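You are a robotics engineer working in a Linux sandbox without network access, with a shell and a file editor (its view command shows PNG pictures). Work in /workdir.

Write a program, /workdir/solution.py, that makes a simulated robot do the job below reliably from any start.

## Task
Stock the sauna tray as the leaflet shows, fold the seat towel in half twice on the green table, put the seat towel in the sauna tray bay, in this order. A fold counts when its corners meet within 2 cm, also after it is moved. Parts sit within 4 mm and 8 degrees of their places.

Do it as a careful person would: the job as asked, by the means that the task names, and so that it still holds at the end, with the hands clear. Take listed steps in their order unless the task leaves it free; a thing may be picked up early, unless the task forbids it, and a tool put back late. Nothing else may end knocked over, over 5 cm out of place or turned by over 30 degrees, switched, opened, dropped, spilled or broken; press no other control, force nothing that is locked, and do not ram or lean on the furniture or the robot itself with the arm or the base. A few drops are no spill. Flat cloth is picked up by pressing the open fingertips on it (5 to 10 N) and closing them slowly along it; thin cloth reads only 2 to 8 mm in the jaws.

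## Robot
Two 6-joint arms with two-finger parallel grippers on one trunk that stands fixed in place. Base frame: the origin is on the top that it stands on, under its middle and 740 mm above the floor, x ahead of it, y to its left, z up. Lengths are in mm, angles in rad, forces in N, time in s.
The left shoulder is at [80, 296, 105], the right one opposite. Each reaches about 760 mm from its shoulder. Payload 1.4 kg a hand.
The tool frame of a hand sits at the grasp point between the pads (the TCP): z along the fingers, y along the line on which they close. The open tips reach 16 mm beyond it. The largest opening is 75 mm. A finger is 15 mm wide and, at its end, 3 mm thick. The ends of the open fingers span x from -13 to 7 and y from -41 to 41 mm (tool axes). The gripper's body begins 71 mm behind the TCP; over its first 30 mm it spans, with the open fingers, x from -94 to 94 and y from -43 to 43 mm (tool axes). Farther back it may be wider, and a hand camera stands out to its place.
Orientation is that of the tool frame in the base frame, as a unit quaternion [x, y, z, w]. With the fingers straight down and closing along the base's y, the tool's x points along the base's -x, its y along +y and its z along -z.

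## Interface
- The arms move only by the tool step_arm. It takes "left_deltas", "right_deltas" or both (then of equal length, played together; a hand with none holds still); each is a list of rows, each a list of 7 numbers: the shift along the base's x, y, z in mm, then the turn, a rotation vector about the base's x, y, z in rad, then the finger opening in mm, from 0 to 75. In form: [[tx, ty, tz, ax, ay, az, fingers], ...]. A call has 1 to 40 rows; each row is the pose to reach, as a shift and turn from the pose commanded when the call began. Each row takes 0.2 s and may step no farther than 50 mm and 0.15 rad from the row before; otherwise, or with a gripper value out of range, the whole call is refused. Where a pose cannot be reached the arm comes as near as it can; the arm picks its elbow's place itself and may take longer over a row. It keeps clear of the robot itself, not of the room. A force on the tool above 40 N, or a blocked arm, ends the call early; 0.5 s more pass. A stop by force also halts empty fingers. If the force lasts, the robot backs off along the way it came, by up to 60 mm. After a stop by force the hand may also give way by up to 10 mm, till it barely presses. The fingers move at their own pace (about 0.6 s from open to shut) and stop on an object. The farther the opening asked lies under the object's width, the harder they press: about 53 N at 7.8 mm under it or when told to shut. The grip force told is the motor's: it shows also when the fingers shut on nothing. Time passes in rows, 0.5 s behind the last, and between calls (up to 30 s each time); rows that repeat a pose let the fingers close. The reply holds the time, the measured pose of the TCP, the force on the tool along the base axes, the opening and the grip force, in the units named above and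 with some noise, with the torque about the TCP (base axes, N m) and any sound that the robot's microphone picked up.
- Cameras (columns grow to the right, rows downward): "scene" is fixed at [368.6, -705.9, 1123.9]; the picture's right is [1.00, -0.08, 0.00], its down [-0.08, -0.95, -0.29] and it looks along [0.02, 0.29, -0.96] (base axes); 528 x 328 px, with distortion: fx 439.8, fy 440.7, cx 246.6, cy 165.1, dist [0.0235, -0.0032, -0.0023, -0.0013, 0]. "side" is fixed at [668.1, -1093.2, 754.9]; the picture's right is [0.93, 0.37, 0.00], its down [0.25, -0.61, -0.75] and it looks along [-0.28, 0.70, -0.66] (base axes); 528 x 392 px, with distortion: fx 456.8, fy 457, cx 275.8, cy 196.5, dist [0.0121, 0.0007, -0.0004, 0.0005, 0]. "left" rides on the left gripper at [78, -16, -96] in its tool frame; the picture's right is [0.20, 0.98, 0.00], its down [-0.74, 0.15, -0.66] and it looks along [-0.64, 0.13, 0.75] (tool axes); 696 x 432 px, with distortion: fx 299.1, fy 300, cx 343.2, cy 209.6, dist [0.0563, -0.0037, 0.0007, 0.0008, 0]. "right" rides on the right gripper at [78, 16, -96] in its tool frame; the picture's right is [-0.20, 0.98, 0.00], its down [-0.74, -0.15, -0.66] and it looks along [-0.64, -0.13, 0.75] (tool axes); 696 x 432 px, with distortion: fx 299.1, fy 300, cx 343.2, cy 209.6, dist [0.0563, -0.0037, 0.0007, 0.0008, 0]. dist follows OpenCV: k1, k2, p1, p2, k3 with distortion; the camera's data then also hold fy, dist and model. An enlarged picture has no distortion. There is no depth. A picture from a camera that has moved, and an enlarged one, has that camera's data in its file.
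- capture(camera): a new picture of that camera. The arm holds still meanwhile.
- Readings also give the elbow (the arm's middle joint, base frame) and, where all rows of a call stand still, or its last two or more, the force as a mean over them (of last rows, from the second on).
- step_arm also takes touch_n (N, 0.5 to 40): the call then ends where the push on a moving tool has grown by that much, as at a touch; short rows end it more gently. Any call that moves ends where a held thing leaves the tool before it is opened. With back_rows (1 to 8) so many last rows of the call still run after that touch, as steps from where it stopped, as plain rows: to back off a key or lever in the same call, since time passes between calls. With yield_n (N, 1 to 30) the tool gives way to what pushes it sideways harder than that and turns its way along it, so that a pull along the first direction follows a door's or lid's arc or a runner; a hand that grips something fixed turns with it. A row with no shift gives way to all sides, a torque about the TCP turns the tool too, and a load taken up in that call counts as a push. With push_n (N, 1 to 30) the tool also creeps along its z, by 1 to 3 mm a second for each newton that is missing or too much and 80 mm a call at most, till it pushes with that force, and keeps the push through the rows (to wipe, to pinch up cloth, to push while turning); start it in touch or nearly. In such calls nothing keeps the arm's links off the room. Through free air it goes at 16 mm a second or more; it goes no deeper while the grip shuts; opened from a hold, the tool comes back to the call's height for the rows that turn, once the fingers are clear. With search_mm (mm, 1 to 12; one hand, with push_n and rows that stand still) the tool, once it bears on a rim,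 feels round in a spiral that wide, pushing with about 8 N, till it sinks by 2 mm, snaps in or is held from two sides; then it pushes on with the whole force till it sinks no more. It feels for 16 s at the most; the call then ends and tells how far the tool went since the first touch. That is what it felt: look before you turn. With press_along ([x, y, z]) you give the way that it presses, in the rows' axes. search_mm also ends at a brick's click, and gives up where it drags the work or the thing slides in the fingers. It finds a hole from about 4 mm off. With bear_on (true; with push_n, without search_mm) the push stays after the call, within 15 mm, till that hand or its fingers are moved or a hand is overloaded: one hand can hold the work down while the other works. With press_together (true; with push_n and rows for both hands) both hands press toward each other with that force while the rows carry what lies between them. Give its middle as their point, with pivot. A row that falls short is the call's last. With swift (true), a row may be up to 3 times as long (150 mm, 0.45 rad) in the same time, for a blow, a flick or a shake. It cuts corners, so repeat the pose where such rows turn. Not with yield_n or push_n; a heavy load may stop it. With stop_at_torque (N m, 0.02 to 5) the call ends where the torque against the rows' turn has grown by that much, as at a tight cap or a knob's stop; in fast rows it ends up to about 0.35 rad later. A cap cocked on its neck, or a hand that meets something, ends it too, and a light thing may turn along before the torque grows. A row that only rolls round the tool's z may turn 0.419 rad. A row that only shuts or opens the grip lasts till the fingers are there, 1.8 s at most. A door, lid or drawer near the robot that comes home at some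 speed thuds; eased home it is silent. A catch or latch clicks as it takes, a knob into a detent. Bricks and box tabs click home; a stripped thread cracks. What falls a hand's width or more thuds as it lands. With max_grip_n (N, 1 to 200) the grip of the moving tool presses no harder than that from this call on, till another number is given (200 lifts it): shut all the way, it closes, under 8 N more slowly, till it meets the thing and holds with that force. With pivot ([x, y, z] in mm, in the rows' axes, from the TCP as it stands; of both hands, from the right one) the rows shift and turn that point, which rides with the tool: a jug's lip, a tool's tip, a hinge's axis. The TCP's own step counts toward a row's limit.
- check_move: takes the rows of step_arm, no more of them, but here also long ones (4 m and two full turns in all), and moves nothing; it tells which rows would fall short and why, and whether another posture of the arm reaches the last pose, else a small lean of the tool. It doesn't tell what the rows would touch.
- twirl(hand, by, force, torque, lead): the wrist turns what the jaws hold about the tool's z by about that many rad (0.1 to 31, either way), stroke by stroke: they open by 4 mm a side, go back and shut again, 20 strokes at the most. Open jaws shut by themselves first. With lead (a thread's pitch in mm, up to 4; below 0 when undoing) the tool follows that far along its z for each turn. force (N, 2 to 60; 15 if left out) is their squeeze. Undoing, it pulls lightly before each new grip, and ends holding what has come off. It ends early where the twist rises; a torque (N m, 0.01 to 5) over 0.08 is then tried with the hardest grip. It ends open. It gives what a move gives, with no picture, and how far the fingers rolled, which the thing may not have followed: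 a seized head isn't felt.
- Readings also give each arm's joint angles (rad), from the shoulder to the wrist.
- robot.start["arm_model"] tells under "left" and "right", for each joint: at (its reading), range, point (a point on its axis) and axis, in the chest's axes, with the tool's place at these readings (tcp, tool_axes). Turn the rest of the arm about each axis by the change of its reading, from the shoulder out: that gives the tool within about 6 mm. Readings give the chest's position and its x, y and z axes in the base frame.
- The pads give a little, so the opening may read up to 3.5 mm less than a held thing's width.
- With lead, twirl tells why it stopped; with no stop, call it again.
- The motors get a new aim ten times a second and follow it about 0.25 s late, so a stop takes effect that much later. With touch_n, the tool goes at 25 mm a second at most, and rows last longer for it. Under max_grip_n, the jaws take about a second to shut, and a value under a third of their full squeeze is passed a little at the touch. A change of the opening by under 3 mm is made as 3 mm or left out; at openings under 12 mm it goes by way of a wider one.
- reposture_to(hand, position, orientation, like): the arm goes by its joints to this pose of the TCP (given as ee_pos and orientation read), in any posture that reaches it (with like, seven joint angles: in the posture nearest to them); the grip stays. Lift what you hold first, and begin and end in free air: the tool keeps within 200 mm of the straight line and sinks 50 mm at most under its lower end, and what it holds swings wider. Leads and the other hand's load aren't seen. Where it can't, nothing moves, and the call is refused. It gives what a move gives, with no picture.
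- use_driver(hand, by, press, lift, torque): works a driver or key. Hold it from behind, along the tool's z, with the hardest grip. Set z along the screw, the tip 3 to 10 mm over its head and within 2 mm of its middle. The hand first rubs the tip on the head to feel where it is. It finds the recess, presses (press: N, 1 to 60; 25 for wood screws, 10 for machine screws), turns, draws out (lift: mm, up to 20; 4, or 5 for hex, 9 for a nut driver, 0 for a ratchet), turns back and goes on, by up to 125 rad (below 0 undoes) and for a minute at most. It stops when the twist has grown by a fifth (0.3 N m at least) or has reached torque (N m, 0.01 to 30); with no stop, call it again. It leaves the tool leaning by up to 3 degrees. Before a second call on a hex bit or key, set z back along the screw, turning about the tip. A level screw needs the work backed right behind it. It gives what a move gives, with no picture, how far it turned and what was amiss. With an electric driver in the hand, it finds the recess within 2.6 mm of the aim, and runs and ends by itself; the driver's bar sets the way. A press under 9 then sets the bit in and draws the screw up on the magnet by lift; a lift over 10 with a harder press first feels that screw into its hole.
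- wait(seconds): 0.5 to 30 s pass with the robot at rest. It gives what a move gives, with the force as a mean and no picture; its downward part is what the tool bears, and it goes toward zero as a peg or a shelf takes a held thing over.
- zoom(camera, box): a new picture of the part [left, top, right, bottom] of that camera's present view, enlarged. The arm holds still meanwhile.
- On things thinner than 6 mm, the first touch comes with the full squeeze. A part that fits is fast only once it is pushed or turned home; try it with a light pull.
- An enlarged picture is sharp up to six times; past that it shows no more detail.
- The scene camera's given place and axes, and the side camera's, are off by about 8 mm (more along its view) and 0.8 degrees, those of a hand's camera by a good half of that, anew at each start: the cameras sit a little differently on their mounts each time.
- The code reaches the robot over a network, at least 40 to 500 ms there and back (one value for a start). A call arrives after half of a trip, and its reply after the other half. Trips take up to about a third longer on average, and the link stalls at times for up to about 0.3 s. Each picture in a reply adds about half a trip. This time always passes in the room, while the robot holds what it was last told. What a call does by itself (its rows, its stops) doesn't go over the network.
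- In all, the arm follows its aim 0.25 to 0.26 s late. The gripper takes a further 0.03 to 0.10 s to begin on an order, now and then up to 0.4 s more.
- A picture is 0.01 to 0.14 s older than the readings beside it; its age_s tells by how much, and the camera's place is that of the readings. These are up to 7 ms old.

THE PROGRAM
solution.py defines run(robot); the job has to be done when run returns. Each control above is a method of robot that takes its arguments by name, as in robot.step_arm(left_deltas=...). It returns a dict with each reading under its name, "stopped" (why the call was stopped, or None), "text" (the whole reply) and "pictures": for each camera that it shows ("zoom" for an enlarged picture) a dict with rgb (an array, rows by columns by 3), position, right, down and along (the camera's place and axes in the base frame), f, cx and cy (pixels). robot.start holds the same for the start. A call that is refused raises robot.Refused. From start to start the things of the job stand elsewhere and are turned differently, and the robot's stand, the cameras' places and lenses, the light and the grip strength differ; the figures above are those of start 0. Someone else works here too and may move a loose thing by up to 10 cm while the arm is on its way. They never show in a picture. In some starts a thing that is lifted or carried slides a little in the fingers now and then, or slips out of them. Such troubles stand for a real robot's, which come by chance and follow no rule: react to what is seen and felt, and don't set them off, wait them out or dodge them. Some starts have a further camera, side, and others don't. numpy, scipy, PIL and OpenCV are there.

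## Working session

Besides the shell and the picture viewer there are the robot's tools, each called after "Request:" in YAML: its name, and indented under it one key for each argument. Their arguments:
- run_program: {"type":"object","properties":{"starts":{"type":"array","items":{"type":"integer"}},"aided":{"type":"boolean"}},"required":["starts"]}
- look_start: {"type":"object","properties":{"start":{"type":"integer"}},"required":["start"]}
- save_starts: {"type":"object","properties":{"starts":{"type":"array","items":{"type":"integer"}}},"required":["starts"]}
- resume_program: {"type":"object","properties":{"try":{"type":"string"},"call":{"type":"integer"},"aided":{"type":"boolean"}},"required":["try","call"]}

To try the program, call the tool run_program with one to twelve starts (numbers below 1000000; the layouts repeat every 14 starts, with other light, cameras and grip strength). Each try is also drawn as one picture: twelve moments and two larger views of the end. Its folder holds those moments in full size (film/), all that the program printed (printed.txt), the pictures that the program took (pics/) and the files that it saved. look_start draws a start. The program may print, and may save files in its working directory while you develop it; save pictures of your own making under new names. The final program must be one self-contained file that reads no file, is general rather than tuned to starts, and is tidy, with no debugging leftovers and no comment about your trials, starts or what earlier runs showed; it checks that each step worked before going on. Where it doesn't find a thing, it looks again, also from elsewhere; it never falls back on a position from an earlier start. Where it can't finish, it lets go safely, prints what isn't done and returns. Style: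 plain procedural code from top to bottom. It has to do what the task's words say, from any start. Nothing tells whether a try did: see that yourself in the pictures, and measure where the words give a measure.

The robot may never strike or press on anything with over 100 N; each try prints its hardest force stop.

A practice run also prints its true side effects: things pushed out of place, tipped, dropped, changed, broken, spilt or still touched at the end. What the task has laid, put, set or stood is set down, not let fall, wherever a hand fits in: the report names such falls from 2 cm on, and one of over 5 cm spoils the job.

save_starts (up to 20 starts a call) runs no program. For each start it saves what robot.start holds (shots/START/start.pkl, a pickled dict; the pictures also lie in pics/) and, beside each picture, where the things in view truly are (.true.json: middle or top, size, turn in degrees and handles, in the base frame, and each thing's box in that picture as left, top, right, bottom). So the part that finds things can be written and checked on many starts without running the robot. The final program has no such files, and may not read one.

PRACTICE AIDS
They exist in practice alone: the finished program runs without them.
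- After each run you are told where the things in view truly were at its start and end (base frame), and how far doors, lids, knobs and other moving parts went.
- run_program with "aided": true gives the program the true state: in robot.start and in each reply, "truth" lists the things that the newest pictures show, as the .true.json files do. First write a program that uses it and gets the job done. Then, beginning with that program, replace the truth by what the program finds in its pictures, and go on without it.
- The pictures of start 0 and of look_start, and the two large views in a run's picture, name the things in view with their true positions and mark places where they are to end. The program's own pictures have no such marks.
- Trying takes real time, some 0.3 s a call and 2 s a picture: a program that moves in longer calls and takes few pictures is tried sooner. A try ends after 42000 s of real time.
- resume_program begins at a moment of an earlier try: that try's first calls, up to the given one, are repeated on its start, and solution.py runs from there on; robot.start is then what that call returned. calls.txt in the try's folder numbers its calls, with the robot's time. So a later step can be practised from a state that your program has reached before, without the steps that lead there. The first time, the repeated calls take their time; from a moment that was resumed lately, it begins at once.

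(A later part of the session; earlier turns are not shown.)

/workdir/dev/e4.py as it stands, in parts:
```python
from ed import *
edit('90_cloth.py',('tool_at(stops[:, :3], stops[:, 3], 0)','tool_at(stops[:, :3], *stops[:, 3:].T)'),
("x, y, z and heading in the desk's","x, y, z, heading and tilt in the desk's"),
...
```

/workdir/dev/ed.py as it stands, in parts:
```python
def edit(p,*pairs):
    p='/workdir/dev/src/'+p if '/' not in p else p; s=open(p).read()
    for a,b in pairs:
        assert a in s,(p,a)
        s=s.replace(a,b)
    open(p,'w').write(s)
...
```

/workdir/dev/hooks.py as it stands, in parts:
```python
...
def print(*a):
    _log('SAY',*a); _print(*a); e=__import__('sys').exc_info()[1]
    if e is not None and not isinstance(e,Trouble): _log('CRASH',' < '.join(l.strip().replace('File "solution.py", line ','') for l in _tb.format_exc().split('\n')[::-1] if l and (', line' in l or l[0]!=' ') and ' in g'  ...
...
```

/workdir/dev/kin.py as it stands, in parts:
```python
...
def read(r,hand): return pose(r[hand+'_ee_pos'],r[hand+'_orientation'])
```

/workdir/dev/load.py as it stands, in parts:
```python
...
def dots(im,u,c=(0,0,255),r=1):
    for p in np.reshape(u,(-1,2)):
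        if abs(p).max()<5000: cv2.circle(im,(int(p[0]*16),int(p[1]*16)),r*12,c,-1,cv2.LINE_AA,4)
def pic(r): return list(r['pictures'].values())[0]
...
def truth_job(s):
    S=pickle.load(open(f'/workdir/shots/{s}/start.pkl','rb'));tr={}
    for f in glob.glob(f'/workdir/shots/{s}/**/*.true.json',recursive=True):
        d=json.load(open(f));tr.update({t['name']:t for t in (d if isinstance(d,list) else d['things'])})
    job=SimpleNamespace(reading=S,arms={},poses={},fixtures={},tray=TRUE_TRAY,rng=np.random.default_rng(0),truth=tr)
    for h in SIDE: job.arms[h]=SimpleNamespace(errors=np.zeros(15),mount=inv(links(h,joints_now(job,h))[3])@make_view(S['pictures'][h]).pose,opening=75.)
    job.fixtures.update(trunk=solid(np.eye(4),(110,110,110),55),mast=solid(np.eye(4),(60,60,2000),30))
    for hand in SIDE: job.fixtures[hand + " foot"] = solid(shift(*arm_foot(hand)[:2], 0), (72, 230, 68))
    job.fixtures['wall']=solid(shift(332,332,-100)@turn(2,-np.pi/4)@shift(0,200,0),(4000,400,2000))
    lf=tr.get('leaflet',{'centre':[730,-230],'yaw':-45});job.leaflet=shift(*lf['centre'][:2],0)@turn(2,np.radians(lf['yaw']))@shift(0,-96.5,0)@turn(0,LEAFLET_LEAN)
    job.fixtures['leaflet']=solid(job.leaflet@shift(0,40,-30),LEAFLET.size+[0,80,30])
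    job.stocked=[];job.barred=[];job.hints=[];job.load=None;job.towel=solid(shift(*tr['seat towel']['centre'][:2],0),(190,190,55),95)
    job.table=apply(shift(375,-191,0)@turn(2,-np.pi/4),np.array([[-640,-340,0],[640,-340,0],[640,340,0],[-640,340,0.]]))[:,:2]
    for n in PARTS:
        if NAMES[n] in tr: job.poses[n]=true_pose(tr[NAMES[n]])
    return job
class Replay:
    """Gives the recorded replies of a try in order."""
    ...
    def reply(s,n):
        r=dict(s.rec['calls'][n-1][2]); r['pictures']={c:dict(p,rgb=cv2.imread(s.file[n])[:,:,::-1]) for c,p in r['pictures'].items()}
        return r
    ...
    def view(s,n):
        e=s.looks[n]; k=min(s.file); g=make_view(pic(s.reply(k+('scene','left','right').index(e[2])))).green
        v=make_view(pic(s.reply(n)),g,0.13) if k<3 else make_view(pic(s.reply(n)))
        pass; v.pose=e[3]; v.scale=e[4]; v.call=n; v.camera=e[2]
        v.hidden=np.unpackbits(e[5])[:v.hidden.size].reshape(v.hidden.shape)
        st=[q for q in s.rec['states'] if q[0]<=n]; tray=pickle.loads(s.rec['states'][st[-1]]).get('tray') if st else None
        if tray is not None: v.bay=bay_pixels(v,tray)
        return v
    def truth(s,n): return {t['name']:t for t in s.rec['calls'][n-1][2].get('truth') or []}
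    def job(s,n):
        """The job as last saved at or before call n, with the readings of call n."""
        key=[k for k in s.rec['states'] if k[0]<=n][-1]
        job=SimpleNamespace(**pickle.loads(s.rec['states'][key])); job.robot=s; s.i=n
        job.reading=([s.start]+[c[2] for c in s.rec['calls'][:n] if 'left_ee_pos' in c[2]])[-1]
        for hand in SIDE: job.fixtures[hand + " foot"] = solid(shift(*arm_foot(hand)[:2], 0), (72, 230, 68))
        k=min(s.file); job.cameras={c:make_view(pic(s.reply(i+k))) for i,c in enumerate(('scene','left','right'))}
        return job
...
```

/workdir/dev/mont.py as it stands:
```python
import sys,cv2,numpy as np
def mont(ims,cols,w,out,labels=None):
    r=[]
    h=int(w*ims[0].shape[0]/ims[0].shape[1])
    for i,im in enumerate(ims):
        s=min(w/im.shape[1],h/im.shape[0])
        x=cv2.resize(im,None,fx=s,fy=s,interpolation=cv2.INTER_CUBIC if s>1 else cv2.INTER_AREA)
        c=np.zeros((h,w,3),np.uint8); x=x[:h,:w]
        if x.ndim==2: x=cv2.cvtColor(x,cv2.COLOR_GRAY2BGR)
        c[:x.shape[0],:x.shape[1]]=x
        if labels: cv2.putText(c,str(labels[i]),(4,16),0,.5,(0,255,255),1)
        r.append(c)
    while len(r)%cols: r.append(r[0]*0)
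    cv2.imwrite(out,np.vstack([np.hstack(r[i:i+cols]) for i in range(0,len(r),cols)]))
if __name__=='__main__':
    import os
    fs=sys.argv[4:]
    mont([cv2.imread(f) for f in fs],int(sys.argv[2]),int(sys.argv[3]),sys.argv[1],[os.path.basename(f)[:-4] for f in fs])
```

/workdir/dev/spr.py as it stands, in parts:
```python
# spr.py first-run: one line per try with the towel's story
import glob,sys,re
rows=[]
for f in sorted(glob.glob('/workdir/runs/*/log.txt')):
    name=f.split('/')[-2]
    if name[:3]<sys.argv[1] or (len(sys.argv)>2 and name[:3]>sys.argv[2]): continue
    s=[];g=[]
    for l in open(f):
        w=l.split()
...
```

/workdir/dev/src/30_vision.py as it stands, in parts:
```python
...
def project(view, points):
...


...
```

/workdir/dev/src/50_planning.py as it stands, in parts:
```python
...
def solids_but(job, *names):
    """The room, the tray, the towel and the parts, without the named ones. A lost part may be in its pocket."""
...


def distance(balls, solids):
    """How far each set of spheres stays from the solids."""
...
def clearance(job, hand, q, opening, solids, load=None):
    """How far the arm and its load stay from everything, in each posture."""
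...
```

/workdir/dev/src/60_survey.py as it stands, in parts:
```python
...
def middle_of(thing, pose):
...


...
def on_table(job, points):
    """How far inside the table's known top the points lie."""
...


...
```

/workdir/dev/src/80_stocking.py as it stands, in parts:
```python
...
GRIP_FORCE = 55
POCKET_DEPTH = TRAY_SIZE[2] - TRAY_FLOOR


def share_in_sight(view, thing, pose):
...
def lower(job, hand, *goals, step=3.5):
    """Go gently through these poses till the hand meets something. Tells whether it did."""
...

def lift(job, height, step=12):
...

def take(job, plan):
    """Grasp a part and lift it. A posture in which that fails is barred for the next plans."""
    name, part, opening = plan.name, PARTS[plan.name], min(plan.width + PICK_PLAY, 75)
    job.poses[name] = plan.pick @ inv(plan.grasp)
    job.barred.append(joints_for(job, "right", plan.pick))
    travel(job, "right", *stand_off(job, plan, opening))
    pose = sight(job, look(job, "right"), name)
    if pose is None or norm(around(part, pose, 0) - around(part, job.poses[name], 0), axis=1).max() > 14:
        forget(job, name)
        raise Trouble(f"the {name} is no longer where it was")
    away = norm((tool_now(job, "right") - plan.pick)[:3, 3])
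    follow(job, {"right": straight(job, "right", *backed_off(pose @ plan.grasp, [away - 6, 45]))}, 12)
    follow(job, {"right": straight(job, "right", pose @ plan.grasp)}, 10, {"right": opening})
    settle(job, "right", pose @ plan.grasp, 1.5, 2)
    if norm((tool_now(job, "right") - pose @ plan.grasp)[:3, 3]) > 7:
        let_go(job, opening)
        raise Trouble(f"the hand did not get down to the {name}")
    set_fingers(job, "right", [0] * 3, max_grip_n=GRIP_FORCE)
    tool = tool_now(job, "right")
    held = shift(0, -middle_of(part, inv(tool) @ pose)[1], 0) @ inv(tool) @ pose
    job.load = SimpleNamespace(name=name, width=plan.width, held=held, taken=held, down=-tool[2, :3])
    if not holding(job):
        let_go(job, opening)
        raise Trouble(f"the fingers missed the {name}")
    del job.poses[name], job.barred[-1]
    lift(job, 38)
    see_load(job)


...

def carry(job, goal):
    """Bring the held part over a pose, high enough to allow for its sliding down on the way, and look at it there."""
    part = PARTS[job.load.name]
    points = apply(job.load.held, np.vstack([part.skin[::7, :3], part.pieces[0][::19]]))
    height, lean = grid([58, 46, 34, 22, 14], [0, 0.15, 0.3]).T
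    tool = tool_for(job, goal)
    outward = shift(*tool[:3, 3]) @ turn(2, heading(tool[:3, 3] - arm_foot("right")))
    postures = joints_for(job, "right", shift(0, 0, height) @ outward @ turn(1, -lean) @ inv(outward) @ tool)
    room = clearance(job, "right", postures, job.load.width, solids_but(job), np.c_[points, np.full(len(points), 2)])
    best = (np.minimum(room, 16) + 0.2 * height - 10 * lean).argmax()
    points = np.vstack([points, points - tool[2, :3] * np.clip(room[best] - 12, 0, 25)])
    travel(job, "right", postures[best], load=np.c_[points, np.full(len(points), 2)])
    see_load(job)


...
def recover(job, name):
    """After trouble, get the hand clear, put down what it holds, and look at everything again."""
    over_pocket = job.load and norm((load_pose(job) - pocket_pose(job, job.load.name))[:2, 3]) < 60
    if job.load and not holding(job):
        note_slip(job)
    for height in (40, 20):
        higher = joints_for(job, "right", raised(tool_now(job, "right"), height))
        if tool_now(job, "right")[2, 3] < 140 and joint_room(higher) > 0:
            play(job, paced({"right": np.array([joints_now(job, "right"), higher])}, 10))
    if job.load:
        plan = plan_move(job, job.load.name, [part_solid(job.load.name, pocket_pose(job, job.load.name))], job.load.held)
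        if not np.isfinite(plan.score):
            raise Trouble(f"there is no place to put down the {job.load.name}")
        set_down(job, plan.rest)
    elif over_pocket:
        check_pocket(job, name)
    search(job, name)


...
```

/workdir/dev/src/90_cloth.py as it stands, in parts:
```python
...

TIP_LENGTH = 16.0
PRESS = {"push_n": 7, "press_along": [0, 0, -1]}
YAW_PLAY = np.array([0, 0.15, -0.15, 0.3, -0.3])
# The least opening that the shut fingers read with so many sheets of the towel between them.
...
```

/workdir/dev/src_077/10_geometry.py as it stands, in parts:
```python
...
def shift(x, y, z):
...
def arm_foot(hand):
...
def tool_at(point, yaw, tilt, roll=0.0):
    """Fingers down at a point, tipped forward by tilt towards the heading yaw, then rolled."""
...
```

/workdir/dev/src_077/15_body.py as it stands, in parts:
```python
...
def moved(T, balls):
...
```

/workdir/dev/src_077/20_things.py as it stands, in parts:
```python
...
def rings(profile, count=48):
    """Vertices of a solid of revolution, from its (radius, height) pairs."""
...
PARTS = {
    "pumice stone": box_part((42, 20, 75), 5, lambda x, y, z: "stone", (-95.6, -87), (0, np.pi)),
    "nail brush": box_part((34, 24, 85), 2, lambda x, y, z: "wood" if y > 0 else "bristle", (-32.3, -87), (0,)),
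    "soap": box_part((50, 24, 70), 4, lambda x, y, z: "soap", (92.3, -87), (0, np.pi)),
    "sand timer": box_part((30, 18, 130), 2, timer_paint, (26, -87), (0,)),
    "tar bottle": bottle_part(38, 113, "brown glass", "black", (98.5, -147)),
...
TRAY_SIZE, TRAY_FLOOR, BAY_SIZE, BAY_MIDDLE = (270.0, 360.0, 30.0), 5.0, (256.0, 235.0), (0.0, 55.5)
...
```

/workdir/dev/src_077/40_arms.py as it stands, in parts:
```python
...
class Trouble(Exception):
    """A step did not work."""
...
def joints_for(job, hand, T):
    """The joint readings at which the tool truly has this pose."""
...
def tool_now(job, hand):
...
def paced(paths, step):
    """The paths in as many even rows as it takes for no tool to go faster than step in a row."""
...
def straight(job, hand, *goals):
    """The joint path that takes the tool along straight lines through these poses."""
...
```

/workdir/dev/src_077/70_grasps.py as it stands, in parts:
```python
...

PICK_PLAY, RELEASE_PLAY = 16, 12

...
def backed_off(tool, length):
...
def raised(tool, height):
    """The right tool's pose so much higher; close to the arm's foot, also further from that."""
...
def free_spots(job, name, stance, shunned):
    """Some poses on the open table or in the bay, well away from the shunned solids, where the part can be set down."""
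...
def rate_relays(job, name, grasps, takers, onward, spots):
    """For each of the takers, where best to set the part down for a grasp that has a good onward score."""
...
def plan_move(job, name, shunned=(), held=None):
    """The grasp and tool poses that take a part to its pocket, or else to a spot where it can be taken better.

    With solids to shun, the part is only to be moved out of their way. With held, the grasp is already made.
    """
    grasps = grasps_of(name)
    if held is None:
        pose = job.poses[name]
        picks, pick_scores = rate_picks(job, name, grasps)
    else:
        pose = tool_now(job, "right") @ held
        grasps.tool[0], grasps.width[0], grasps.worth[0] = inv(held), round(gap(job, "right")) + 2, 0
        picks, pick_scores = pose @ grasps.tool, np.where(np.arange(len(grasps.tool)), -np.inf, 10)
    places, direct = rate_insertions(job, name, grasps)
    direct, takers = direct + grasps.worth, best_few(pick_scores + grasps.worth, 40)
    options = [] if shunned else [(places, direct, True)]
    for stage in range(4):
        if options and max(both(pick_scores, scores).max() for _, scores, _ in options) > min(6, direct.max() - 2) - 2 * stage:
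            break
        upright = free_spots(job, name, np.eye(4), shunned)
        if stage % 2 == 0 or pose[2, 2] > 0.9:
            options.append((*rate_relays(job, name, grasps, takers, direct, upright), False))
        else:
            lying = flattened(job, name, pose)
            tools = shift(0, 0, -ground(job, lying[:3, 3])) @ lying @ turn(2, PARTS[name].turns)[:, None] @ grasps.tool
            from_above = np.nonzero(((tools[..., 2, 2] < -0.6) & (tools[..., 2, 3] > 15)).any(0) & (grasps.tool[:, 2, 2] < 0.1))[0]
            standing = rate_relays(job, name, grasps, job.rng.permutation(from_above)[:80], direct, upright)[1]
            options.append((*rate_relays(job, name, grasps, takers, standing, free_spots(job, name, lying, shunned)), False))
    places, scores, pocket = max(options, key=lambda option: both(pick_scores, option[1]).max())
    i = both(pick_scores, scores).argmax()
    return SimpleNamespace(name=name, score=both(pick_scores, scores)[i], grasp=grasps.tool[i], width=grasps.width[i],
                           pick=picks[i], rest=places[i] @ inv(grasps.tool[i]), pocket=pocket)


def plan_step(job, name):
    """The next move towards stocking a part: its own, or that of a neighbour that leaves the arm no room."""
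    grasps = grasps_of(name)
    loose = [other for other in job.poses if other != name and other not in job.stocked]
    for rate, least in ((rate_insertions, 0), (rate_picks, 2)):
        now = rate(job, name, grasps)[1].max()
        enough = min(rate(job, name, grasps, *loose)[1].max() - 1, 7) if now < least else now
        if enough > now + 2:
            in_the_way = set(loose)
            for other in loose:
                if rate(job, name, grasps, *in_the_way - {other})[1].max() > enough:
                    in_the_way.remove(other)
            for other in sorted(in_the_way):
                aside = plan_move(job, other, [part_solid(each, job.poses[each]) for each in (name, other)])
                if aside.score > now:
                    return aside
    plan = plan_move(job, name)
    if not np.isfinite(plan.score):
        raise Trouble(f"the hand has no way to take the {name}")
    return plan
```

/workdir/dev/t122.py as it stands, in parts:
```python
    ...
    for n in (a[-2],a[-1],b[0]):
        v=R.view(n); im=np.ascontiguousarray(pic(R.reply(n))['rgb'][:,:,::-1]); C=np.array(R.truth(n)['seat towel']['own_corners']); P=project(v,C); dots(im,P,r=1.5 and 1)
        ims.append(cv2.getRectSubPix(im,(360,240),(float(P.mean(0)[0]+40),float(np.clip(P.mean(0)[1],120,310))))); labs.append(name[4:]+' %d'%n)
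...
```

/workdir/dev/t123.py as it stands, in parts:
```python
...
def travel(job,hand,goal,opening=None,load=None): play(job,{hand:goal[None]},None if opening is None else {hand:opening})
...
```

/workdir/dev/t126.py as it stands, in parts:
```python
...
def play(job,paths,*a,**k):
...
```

View /workdir/tmp/m.png

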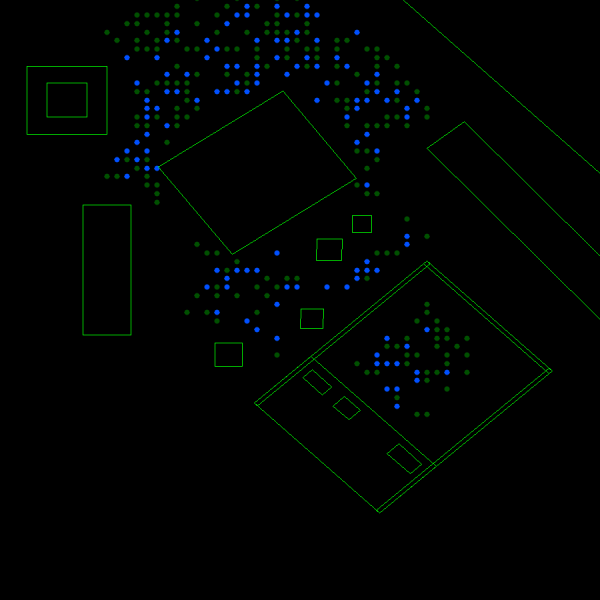

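```bash
cd /workdir/dev && python - <<'EOF'
from ed import *
edit('70_grasps.py',
('''    With solids to shun, the part is only to be moved out of their way. With held, the grasp is already made.
''','''    With solids to shun, the part is only to be moved out of their way. With held, the grasp is already made.
    At the last, any spot will do where it stands and can be taken from above.
'''),
('''    for stage in range(4):
''','''    for stage in range(6):
'''),
('''        upright = free_spots(job, name, np.eye(4), shunned)
''','''        upright = free_spots(job, name, np.eye(4), shunned)
        onward = direct if stage < 4 else np.where(grasps.tool[:, 2, 2] < -0.99, grasps.worth, -np.inf)
'''),
("rate_relays(job, name, grasps, takers, direct, upright)","rate_relays(job, name, grasps, takers, onward, upright)"),
("[:80], direct, upright)","[:80], onward, upright)"),
('''    plan = plan_move(job, name)
    if not np.isfinite(plan.score):
        raise Trouble(f"the hand has no way to take the {name}")
    return plan
''','''    return plan_move(job, name)


def plan_nudge(job, name):
    """Tool poses that slide a part, with the shut fingers on its top, to where there is more room; and that shift."""
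    part, pose, solids = PARTS[name], job.poses[name], solids_but(job, name)
    skin, ways = moved(pose, np.c_[part.skin[:, :3], np.zeros(len(part.skin))]), rings([(70, 0), (40, 0)], 16)
    goals = middle_of(part, pose) + ways
    free = [distance(moved(shift(*(share * ways + [0, 0, 6]).T), skin[::5]), solids) for share in (0.3, 0.65, 1)]
    worth = np.minimum(free, 25).sum(0) + np.minimum(on_table(job, goals), 100) - 0.5 * abs(norm(goals - arm_foot("right"), axis=1) - 350)
    way = shift(*ways[(worth + job.rng.uniform(0, 8, len(ways))).argmax()])
    tops = job.rng.choice(skin[skin[:, 2] > skin[:, 2].max() - 2, :3], 3000)
    yaw, tilt, roll = job.rng.uniform([-np.pi, 0, -np.pi], [np.pi, 0.9, np.pi], (len(tops), 3)).T
    tools = backed_off(tool_at(tops, yaw, tilt, roll), TIP_LENGTH)
    room = clearance(job, "right", joints_for(job, "right", np.array([raised(tools, 35), tools, way @ tools])), 0, solids).min(0)
    best = (np.minimum(room, 12) - 5 * tilt - 0.2 * norm(tops - middle_of(part, pose), axis=1) - 50 * (room < 2)).argmax()
    if room[best] < 2:
        raise Trouble(f"the {name} is out of the hand's reach")
    return tools[best], way
'''))
edit('80_stocking.py',
('''def carry(job, goal):''','''def nudge(job, name):
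    """Slide a part that can't be grasped where it is."""
    tool, way = plan_nudge(job, name)
    travel(job, "right", joints_for(job, "right", raised(tool, 35)), 3)
    lower(job, "right", tool, shift(0, 0, -8) @ tool)
    play(job, paced({"right": straight(job, "right", way @ tool_now(job, "right"))}, 5), **PRESS)
    job.poses[name] = way @ job.poses[name]
    lift(job, 35)


def carry(job, goal):'''),
('''                take(job, plan)
''','''                if not np.isfinite(plan.score):
                    nudge(job, name)
                    raise Trouble(f"the hand has no way to take the {name} where it was")
                take(job, plan)
'''),
('''POCKET_DEPTH = TRAY_SIZE[2] - TRAY_FLOOR
''','''POCKET_DEPTH = TRAY_SIZE[2] - TRAY_FLOOR
PRESS = {"push_n": 7, "press_along": [0, 0, -1]}
'''))
edit('90_cloth.py',('''TIP_LENGTH = 16.0
PRESS = {"push_n": 7, "press_along": [0, 0, -1]}
''',''))
edit('70_grasps.py',("PICK_PLAY, RELEASE_PLAY = 16, 12","PICK_PLAY, RELEASE_PLAY, TIP_LENGTH = 16, 12, 16.0"))
EOF
cd /workdir; cat > dev/t128.py <<'EOF'
exec(open('/workdir/dev/load.py').read())
for name in ('077_start169','065_start120','070_start145'):
    R=Replay(name); job=R.job(len(R.rec['calls'])); job.barred=[]
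    part=[n for n in PARTS if n not in job.stocked][0]; t=time.time()
    p=plan_step(job,part); print(name,part,p.score,p.rest[:3,2:].T.ravel(),'%.1fs'%(time.time()-t))
    try: T,w=plan_nudge(job,part); print('  nudge',T[:3,3],T[:3,2],w[:3,3],joints_for(job,'right',T))
    except Trouble as e: print(e)
EOF
python dev/t128.py; python dev/spr.py 66 77 | cut -c1-330
```

```text
077_start169 sand timer -inf [   0.      0.      1.    463.01 -581.77    5.  ] 2.0s
  nudge [ 574.07 -478.7    35.86] [ 0.15 -0.28 -0.95] [-64.67  26.79   0.  ] [-0.21  0.89  0.99  1.08  1.79 -2.03]
065_start120 pumice stone 10.269088793428617 [   0.    0.    1.  570. -540.    5.] 18.1s
  nudge [ 160.67 -276.     90.96] [-0.  0. -1.] [ 64.67 -26.79   0.  ] [ 0.57 -0.6   2.37  1.36  1.55 -0.91]
070_start145 sand timer 4.675520208130584 [  -0.77   -0.64   -0.    319.82 -288.26   15.  ] 3.8s
  nudge [90.94 86.15 45.04] [-0.02  0.01 -1.  ] [ 36.96 -15.31   0.  ] [1.39 0.36 1.71 1.02 1.48 1.93]
```

```bash
cd /workdir; cat dev/spr.py; python dev/spr.py 066 077 | cut -c1-420
```

```text
# spr.py first-run: one line per try with the towel's story
import glob,sys,re
rows=[]
for f in sorted(glob.glob('/workdir/runs/*/log.txt')):
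    name=f.split('/')[-2]
    if name[:3]<sys.argv[1] or (len(sys.argv)>2 and name[:3]>sys.argv[2]): continue
    s=[];g=[]
    for l in open(f):
        w=l.split()
        if len(w)<3: continue
        if w[2]=='PINCHED': g.append(w[3][0]+w[4])
        if w[2]=='STRETCH' and len(w)>3: s.append('%s(%s)'%(w[3],' '.join(g))); g=[]
        if w[2] in('FIRST_FOLD','SECOND_FOLD','STOW'): s.append({'FIRST_FOLD':'F1','SECOND_FOLD':'F2','STOW':'ST'}[w[2]]); g=[]
        if w[2]=='STACK' and w[3]!='fold1': s.append('='+w[-1])
        if w[2]=='SAY' and (s or g): s.append('['+' '.join(w[5:])[-22:]+']'); g=[]
    if s: rows.append((int(name.split('start')[1])%14,name,' '.join(s)[:330]))
for r in sorted(rows): print(*r)
0 066_start140 311(l3.7 r4.0) 296(l2.5 r3.1) F1 F2 =30 ST [ed out of the fingers.] =29 ST =26 [towel lies in its bay.]
0 077_start168 290(l6.7 r4.2) 276(l2.6 r3.1) F1 [rners do not lie flat.] 293() 295(l2.5 r2.8) F1 F2 =21 ST =25 [towel lies in its bay.]
1 066_start141 304(l2.9 r2.6) F1 [the arms would meet.] 282() 295(l2.6 r2.6) F1 [the arms would meet.] 285() 279(l3.1 r2.4) F1 [the arms would meet.] 283() 278(l3.1 r2.6) 279(l2.4 r3.7) 272(l3.5 r2.6) F1 292(l2.4 r2.6) [s not laid in the bay.]
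2 066_start142 309(l2.9 r2.7) F1 [the arms would meet.] 287() 315(l0.0 l4.6 r3.4) 392(l2.2 r0.0 r0.1 r2.2) 378(l3.6 r3.9) 313(l4.8 r3.9) 386(l2.5 r5.7) 292(l2.5 r2.4) 398(l2.5 r3.4) [el would not lie flat.] 366(l2.2 r2.7) 280(l2.4 r4.2) 301(l2.8 r4.1) 298(l2.5 r2.9) F1 F2 [ell short of its goal.] F2 [s not laid in the bay.]
2 077_start156 307(l2.9 r2.6) F1 F2 =24 ST =26 [towel lies in its bay.]
5 077_start159 320(l3.1 r2.3) F1 F2 =35 ST =40 [towel lies in its bay.]
6 066_start132 316(l3.4 r2.4) F1 [the arms would meet.] 293() 292(l3.0 r2.6) F1 [the arms would meet.] 290() 288(l3.0 r2.4) F1 [the arms would meet.] 293() 506(l2.8 r0.0 r2.8) 419(l2.6 r7.6) 487(l2.4 r0.0 r2.4) 290(l3.8 r3.6) F1 293(l2.4 r2.8) [s not laid in the bay.]
6 070_start146 313(l2.8 r2.6) F1 F2 =27 ST =21 [towel lies in its bay.]
7 066_start133 313(l2.5 r2.5) F1 [the arms would meet.] 291() 295(l2.5 r2.5) F1 [the arms would meet.] 291() 296(l2.9 r2.5) F1 [the arms would meet.] 291() [o longer where it was.] 337(l2.5 r2.5) [ed out of the fingers.] 316(l4.3 r4.0) 375(l3.6 r1.8) 419(l4.7 r2.5) 417(l2.5 r2.5) [s not laid in the bay.]
7 070_start147 310(l2.3 r2.6) F1 F2 =52 ST =51 [towel lies in its bay.]
7 071_start147 F2
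7 073_start147 F2 =49 =22 =22
7 075_start147 F2 =50 =21 =21 =21
8 066_start134 310(l2.9 r2.5) F1 [the arms would meet.] 291() 291(l2.9 r2.7) 298(l2.5 r2.9) F1 F2 [the fold is not even.] 245(l4.6 r0.0 r2.3) 268(l4.0 r2.9) 295(l3.4 r4.2) 338(l4.2 r4.8) 298(l6.9 r3.8) 284(l2.7 r4.2) 504(l2.5 r4.2) [el would not lie flat.] 312(l2.5 r3.4) F1 F2 =19 ST =17 [towel lies in its bay.]
9 066_start135 [o longer where it was.] 324(l2.3 r2.6) F1 [the arms would meet.] 286() 295(l2.9 r2.6) F1 [the arms would meet.] 289() 291(l3.2 r2.6) F1 [the arms would meet.] 285() 221(l3.2 r5.5) 433(l3.2 r4.3) [ell short of its goal.] 406() 510(l2.6 r3.2) 434(l2.9 r3.2) [ell short of its goal.] 392(l1.7 r4.1) 468(l4.6 r0.0 r4.1) [ell short of
9 070_start149 [o longer where it was.] 330(l2.8 r2.6) 274(l2.6 r3.6) F1 F2 =22 ST =20 [towel lies in its bay.]
9 077_start163 298(l0.0 l2.8 r2.8) F1 [the arms would meet.] 282() 286(l3.0 r2.8) F1 [the arms would meet.] 277() 294(l3.2 r2.6) F1 [the arms would meet.] 286() [o longer where it was.] 334(l3.6 r4.0) 315(l2.6 r2.8) F1 F2 [s not laid in the bay.]
10 066_start136 305(l2.8 r2.8) F1 [the arms would meet.] 286() 297(l2.6 r2.6) F1 [the arms would meet.] 283() 221(l2.9 r5.0) 285(l2.6 r3.0) F1 F2 =28 ST =22 [towel lies in its bay.]
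10 067_start136 =15 =56
10 068_start136 =19 =25
10 069_start136 =11
10 070_start150 307(l2.9 r2.5) F1 F2
11 066_start137 320(l2.9 r2.9) F1 [the arms would meet.] 292() 296(l2.9 r2.6) F1 [the arms would meet.] 290() 280(l3.3 r2.6) F1 [the arms would meet.] 291() 279(l3.5 r2.6) F1 292(l2.4 r2.6) [s not laid in the bay.]
11 070_start151 313(l2.6 r2.9) F1 F2 =30 ST =23 [e squarely in the bay.] [wel is not to be seen.] [wel is not to be seen.] [s not laid in the bay.]
11 074_start151 F2 =57 =20 =20
11 076_start151 F2 =56 =16 =18 =18
11 077_start165 [d thing left the tool.] 324(l5.0 r2.9) 368(l8.5 r2.5) 365(l2.5 r2.5) 324(l6.3 r2.7) 389(l0.0 l2.9 r2.5) 301(l5.4 r5.8) [el would not lie flat.] 468(l4.9 r4.3) 338(l4.3 r0.0 r3.1) 238(l3.8 r2.7) 294(l2.5 r2.9) F1 F2 =21 ST =19 [towel lies in its bay.]
12 066_start138 303(l0.0 l6.8 r2.6) 266(l2.9 r2.9) 295(l2.9 r2.5) F1 [the arms would meet.] 293() 293(l2.9 r2.5) F1 [the arms would meet.] 286() 294(l2.9 r2.6) F1 [the arms would meet.] 287() 285(l2.9 r2.9) 268(l4.2 r4.3) 445(l2.2 r2.9) 330(l4.5 r8.1) 299(l4.4 r4.3) 470(l4.0 r2.7) 313(l4.4 r9.5) [s not laid in the bay.]
12 070_start152 318(l0.0 l6.5 r2.7) 426(l4.6 r3.0) 353(l4.2 r3.4) 251(l2.7 r2.7) 485(l2.7 r3.4) [arm to move the towel.] 399(l3.4 r2.7) [el would not lie flat.] 269(l4.2 r3.0)
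13 066_start139 317(l2.6 r2.7) F1 [the arms would meet.] 292() 291(l3.1 r2.6) F1 [the arms would meet.] 290() 315(l2.6 r3.7) 297(l3.1 r3.7) 287(l4.1 r4.1) 444(l3.4 r2.6) 298(l4.2 r0.0 r4.1) 316(l2.6 r7.0) 507(l3.6 r2.6) [el would not lie flat.] 343(l2.6 r4.2) 359(l4.2 r3.6) F1 391(l0.0 l0.0 l3.7 r3.2) [s not laid in the bay.]
13 070_start153 302(l2.8 r2.4) F1 F2 =15 ST =18 [towel lies in its bay.]
```

```bash
cd /workdir; grep -B12 -A3 "SAY.*held thing" runs/077_start165/log.txt | cut -c1-190; grep -h -B4 "SAY.*towel is no longer" runs/066_start135/log.txt runs/070_start149/log.txt | cut -c1-150;  grep -h -m1 -A3 "CHOSE" runs/066_start135/log.txt runs/070_start149/log.txt | cut -c1-150; grep -h -m1 "outline s" runs/066_start135/log.txt runs/070_start149/log.txt | cut -c1-150
```

```text
310 t668  corner 250 -256 BLUNT 133 runs [12 74] true#2 err -0.3 -3.0 1.0
310 t668 PINCH
311 t670   step r 4 d -5.7 -2.7 -31.6 at 253 -249 32 F -0 0 0 gap 50.9 0.1  
312 t673   step r 8 d 0.0 0.0 0.0 at 253 -248 19 F -1 0 3 gap 50.9 0.1 {'push_n': 7} 
313 t675   step r 4 d 0.0 0.0 0.0 at 253 -248 19 F 1 -1 8 gap 50.9 0.0 {'push_n': 7} 
314 t678   step r 9 d 8.2 14.6 1.0 at 259 -234 19 F 0 -3 6 gap 14.2 0.0 {'push_n': 7} 
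315 t680   step r 3 d 2.8 5.2 1.0 at 263 -227 20 F -1 -2 5 gap 2.5 52.3 {'max_grip_n': 200} 
315 t680 PINCHED right 2.5 -2.3 1.3 -0.4 yaw -30 lean 9
316 t680 TOOK right [2] 3 3 2 gap 2.5
316 t680 LAY_OUT
317 t682   step l 20 d -35.5 17.6 153.5 at 352 -41 57 F -1 1 -1 gap 0.0 35.4  stopped in row 4 (left hand): the held thing left the tool; the commanded pose is now the 
317 t682   step r 20 d -8.9 7.3 157.1 at 265 -226 58 F -0 -0 -0 gap 2.5 52.4  stopped in row 4 (left hand): the held thing left the tool; the commanded pose is now the 
317 t682 SAY Trying again: the arm stopped in row 4 (left hand): the held thing left the tool.
317 t682 FREE_HANDS
317 t682 RELEASE left
318 t684   step l 3 d 0.0 0.0 0.0 at 352 -40 57 F 1 -1 1 gap 40.0 0.0  
347 t569   step l 6 d -0.2 0.2 75.0 at 351 -36 96 F -1 2 -0 gap 39.7 0.1  
348 t571   step l 2 d 4.1 20.5 29.4 at 356 -17 123 F 2 -2 1 gap 74.8 0.0  
349 t572   step l 3 d -0.8 0.2 -59.2 at 356 -15 65 F 2 -1 0 gap 74.8 0.2  
350 t572  outline l350 188 TRUE 249 -109 3 | 158 -122 5 | 262 -236 5 | 344 -6 6 open 0.27
350 t572 SAY Trying again: the towel is no longer where it was.
--
334 t556   step l 6 d -0.7 0.6 75.0 at 350 -38 94 F -1 0 -0 gap 39.6 0.2  
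335 t557   step l 2 d 0.3 21.3 31.9 at 351 -18 127 F -1 1 -0 gap 74.8 0.3  
336 t558   step l 3 d 0.4 0.8 -62.0 at 351 -16 63 F 2 -1 0 gap 74.8 0.1  
337 t558  outline l337 187 TRUE 249 -109 3 | 158 -122 5 | 262 -236 5 | 341 -13 3 open 0.27
337 t558 SAY Trying again: the towel is no longer where it was.
334 t549 CHOSE {'left': '361 -3', 'right': '270 -229'}
334 t549 TAKE_TIP left
335 t553   step l 12 d 189.0 -222.0 -163.5 at 354 -20 127 F -1 1 -1 gap 74.8 0.0  
336 t554   step l 3 d 2.6 -0.2 -62.3 at 357 -18 61 F 1 -2 0 gap 74.8 0.1  
--
322 t538 CHOSE {'left': '359 2', 'right': '270 -232'}
322 t538 TAKE_TIP left
323 t542   step l 12 d 185.2 -216.5 -162.2 at 352 -15 126 F -1 2 -0 gap 74.8 0.0  
324 t543   step l 3 d 0.4 -0.1 -61.1 at 351 -16 62 F 1 -1 1 gap 74.8 0.1  
329 t534  outline s329 391 TRUE 249 -109 3 | 158 -122 5 | 261 -235 5 | 357 1 3 open 0.28
317 t524  outline s317 394 TRUE 249 -109 3 | 158 -122 5 | 261 -235 5 | 357 1 3 open 0.28
```

```bash
cd /workdir; awk '$1>=323 && $1<=337' runs/070_start149/log.txt | cut -c1-150; grep -m1 -A14 "CHOSE" runs/077_start165/log.txt | cut -c1-150; cat > dev/t130.py <<'EOF'
exec(open('/workdir/dev/load.py').read())
ims=[];labs=[]
for name in sys.argv[1:]:
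    R=Replay(name); log=open(R.folder+'/log.txt').read().split('\n'); at=lambda k:[int(l.split()[0]) for l in log if k in l]
    c=at('CLOSER')
    for n in (at('outline r')[0],c[0],at('TOOK')[0],c[1]):
        v=R.view(n); im=np.ascontiguousarray(pic(R.reply(n))['rgb'][:,:,::-1]); C=np.array(R.truth(n)['seat towel']['own_corners']); P=project(v,C); dots(im,P,r=3)
        for e in R.rec['events']:
            if e[0]=='outline' and e[1]==n: dots(im,project(v,e[2][e[2][:,3]>0.5][::2,:3]),(0,255,255))
        ims.append(im); labs.append(name[4:]+' %d'%n)
mont(ims,4,420,'/workdir/tmp/m.png',labs)
EOF
python dev/t130.py 070_start149 077_start165 070_start152 077_start168
```

```text
323 t542   step l 12 d 185.2 -216.5 -162.2 at 352 -15 126 F -1 2 -0 gap 74.8 0.0  
324 t543   step l 3 d 0.4 -0.1 -61.1 at 351 -16 62 F 1 -1 1 gap 74.8 0.1  
325 t543  outline l325 276 TRUE 249 -109 3 | 158 -122 5 | 261 -235 5 | 357 1 3 open 0.28
325 t543 CLOSER
325 t543  corner 360 -0 BLUNT 63 runs [66 60] true#3 err 3.3 -1.1 2.0
325 t543 PINCH
326 t545   step l 3 d 1.1 -0.2 -28.2 at 352 -16 37 F 0 -1 1 gap 50.8 0.1  
327 t545   step l 1 d -0.6 -0.4 -3.1 at 352 -16 34 F 0 0 1 gap 50.8 0.1  
328 t548   step l 8 d 0.0 0.0 0.0 at 351 -17 23 F 2 -0 8 gap 50.8 0.1 {'push_n': 7} 
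329 t549   step l 4 d 0.0 0.0 0.0 at 351 -17 23 F 1 -0 8 gap 50.8 0.2 {'push_n': 7} 
330 t551   step l 9 d -0.2 -16.7 0.3 at 350 -31 23 F 2 0 10 gap 12.8 3.2 {'push_n': 7} 
331 t552   step l 3 d -0.1 -5.8 0.9 at 349 -37 24 F 2 2 8 gap 0.0 38.2 {'max_grip_n': 200} 
331 t552 PINCHED left 0.0 -2.2 1.9 2.9 yaw -1 lean 9
332 t552 TOOK left [3] 3 26 14 gap 0.0
332 t552 RELEASE left
333 t554   step l 3 d 0.0 0.0 0.0 at 349 -37 23 F -2 3 4 gap 39.6 0.0  
334 t556   step l 6 d -0.7 0.6 75.0 at 350 -38 94 F -1 0 -0 gap 39.6 0.2  
335 t557   step l 2 d 0.3 21.3 31.9 at 351 -18 127 F -1 1 -0 gap 74.8 0.3  
336 t558   step l 3 d 0.4 0.8 -62.0 at 351 -16 63 F 2 -1 0 gap 74.8 0.1  
337 t558  outline l337 187 TRUE 249 -109 3 | 158 -122 5 | 262 -236 5 | 341 -13 3 open 0.27
337 t558 SAY Trying again: the towel is no longer where it was.
337 t558 FREE_HANDS
337 t558 RELEASE left
293 t635 CHOSE {'left': '351 -23', 'right': '256 -254'}
293 t635 TAKE_TIP left
294 t640   step l 12 d 184.3 -218.0 -161.7 at 350 -16 124 F -1 2 -2 gap 74.7 0.0  
295 t642   step l 3 d 2.2 -1.2 -57.7 at 352 -17 70 F 1 -2 1 gap 74.7 0.0  
296 t642  outline l296 284 TRUE 243 -131 3 | 152 -144 4 | 249 -253 4 | 352 -19 3 open 0.28
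296 t642 CLOSER
296 t642  corner 351 -26 BLUNT 64 runs [62 60] true#3 err -0.6 -7.0 2.0
296 t642 PINCH
297 t644   step l 4 d 1.1 -2.7 -34.6 at 355 -20 34 F -0 -0 0 gap 50.8 0.0  
298 t646   step l 1 d -1.3 0.7 1.5 at 354 -20 33 F 2 -1 1 gap 50.8 0.1  
299 t647   step l 1 d 0.2 0.5 2.3 at 354 -20 35 F -0 1 -1 gap 50.8 0.0  
300 t649   step l 8 d 0.0 0.0 0.0 at 353 -20 22 F 2 -0 7 gap 50.6 0.0 {'push_n': 7} 
301 t651   step l 4 d 0.0 0.0 0.0 at 353 -20 22 F 2 -0 8 gap 50.6 0.1 {'push_n': 7} 
302 t654   step l 9 d -0.3 -16.7 -0.3 at 352 -34 22 F 2 0 8 gap 13.1 2.3 {'push_n': 7} 
303 t656   step l 3 d -0.1 -5.5 1.0 at 351 -40 23 F 0 3 4 gap 3.4 6.1 {'max_grip_n': 200} 
```

View /workdir/tmp/m.png

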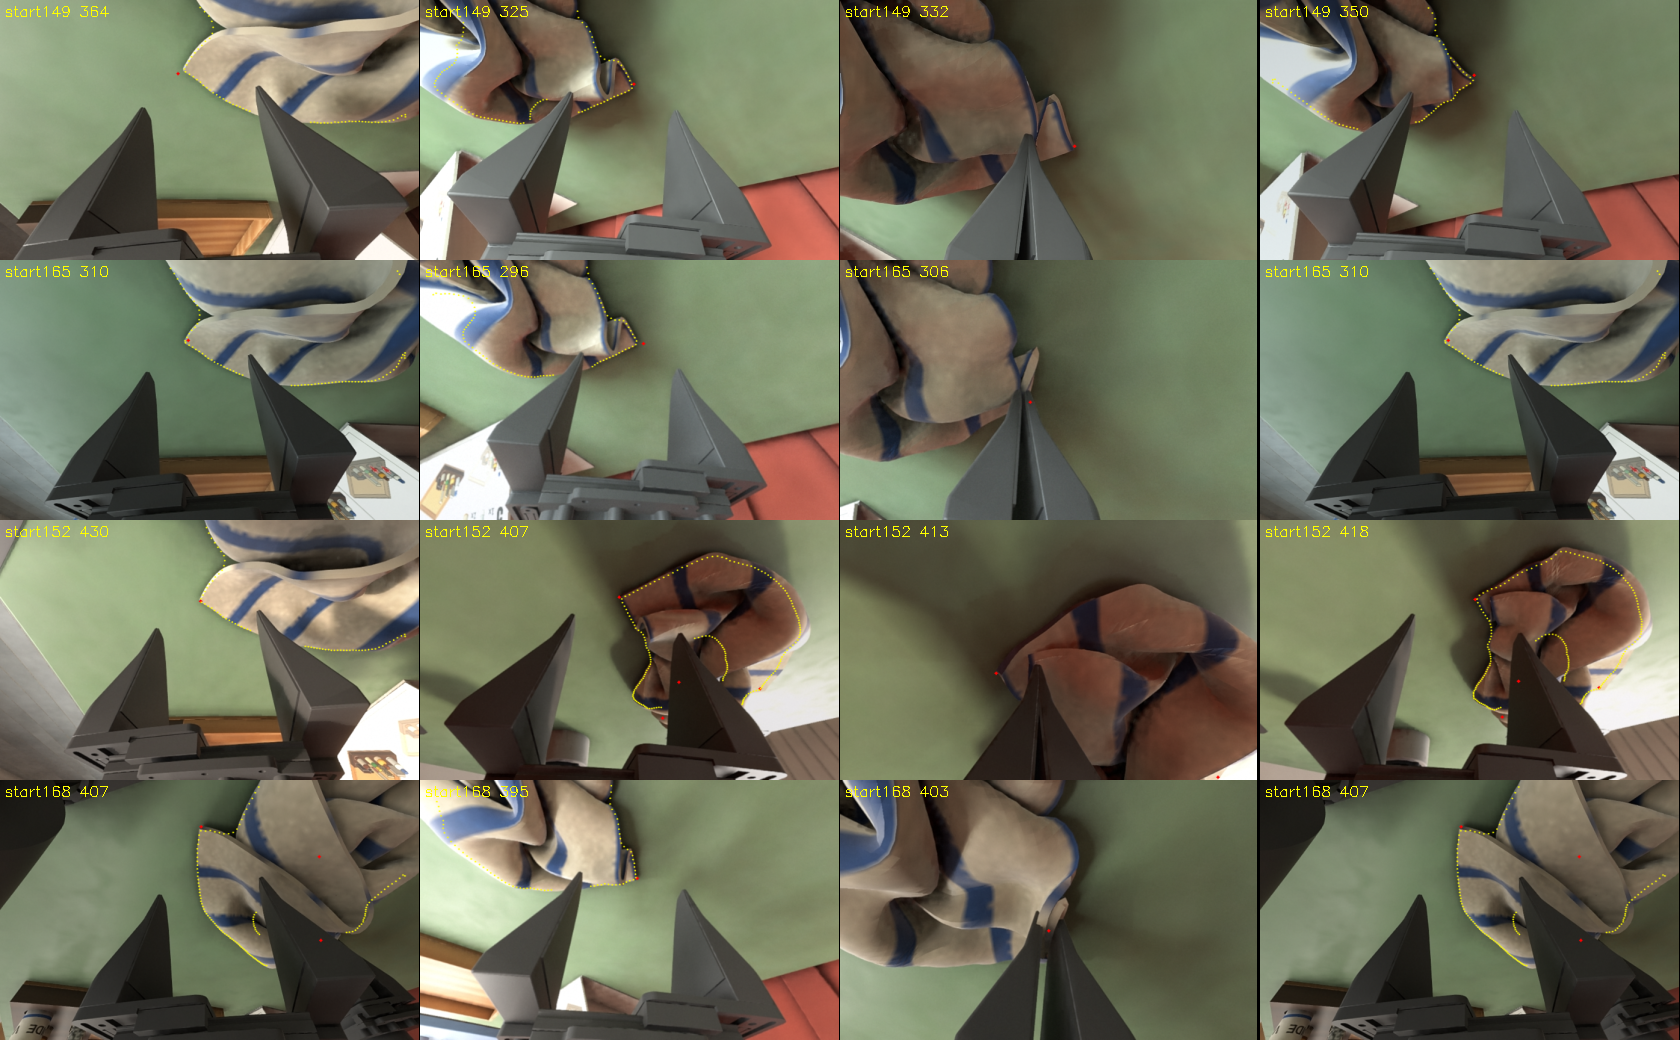

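```bash
cd /workdir; cat > dev/lay.py <<'EOF'
# lay.py count RUN...: the towel from above before each choice, in the base frame, with true corners (numbered) and chosen pinches
exec(open('/workdir/dev/load.py').read())
ims=[];labs=[]; N=int(sys.argv[1])
def top(v,o=(540,330),s=0.55):
    M=v.lens@(inv(v.pose)@np.array([[0,-1/s,0,o[0]],[-1/s,0,0,o[1]],[0,0,-1,6],[0,0,0,1]]))[:3,[0,1,3]]
    return cv2.warpPerspective(v.im,M,(int(700*s),int(520*s)),flags=cv2.WARP_INVERSE_MAP|cv2.INTER_LINEAR),lambda p:(int((o[1]-p[1])*s),int((o[0]-p[0])*s))
for name in sys.argv[2:]:
    name,_,skip=name.partition(':'); R=Replay(name); log=open(R.folder+'/log.txt').read().split('\n'); rows=[]
    for i,l in enumerate(log):
        w=l.split()
        if ' outline s' in l: n=int(w[3][1:])
        if 'CHOSE' in l: rows.append([n,eval(l.split('CHOSE')[1]),''])
        if 'FIRST_FOLD' in l: rows.append([n,{},'F1'])
        if 'STRETCH ' in l and rows: rows[-1][2]+=' '+w[-1]
    rows=rows[int(skip or 0):][:N]
    for n,ch,lab in rows:
        v=R.view(n); v.im=np.ascontiguousarray(pic(R.reply(n))['rgb'][:,:,::-1]); im,px=top(v)
        for k,c in enumerate(R.truth(n).get('seat towel',{}).get('own_corners',[])): cv2.circle(im,px(c),2,(0,0,255),-1); cv2.putText(im,str(k),px(c),0,0.5,(0,0,255),2)
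        for h,p in ch.items(): cv2.circle(im,px([float(x) for x in p.split()]),9,(255,255,0) if h=='left' else (0,255,255),2)
        ims.append(im); labs.append('%s %d%s'%(name[9:],n,lab))
    for _ in range(N-len(rows)): ims.append(0*ims[-1]); labs.append('')
mont(ims,N,1700//N if N>4 else 385,'/workdir/tmp/m.png',labs)
EOF
python dev/lay.py 5 070_start152 077_start168 077_start165 077_start165:5 070_start149 066_start138
```

```text
(no output)
```

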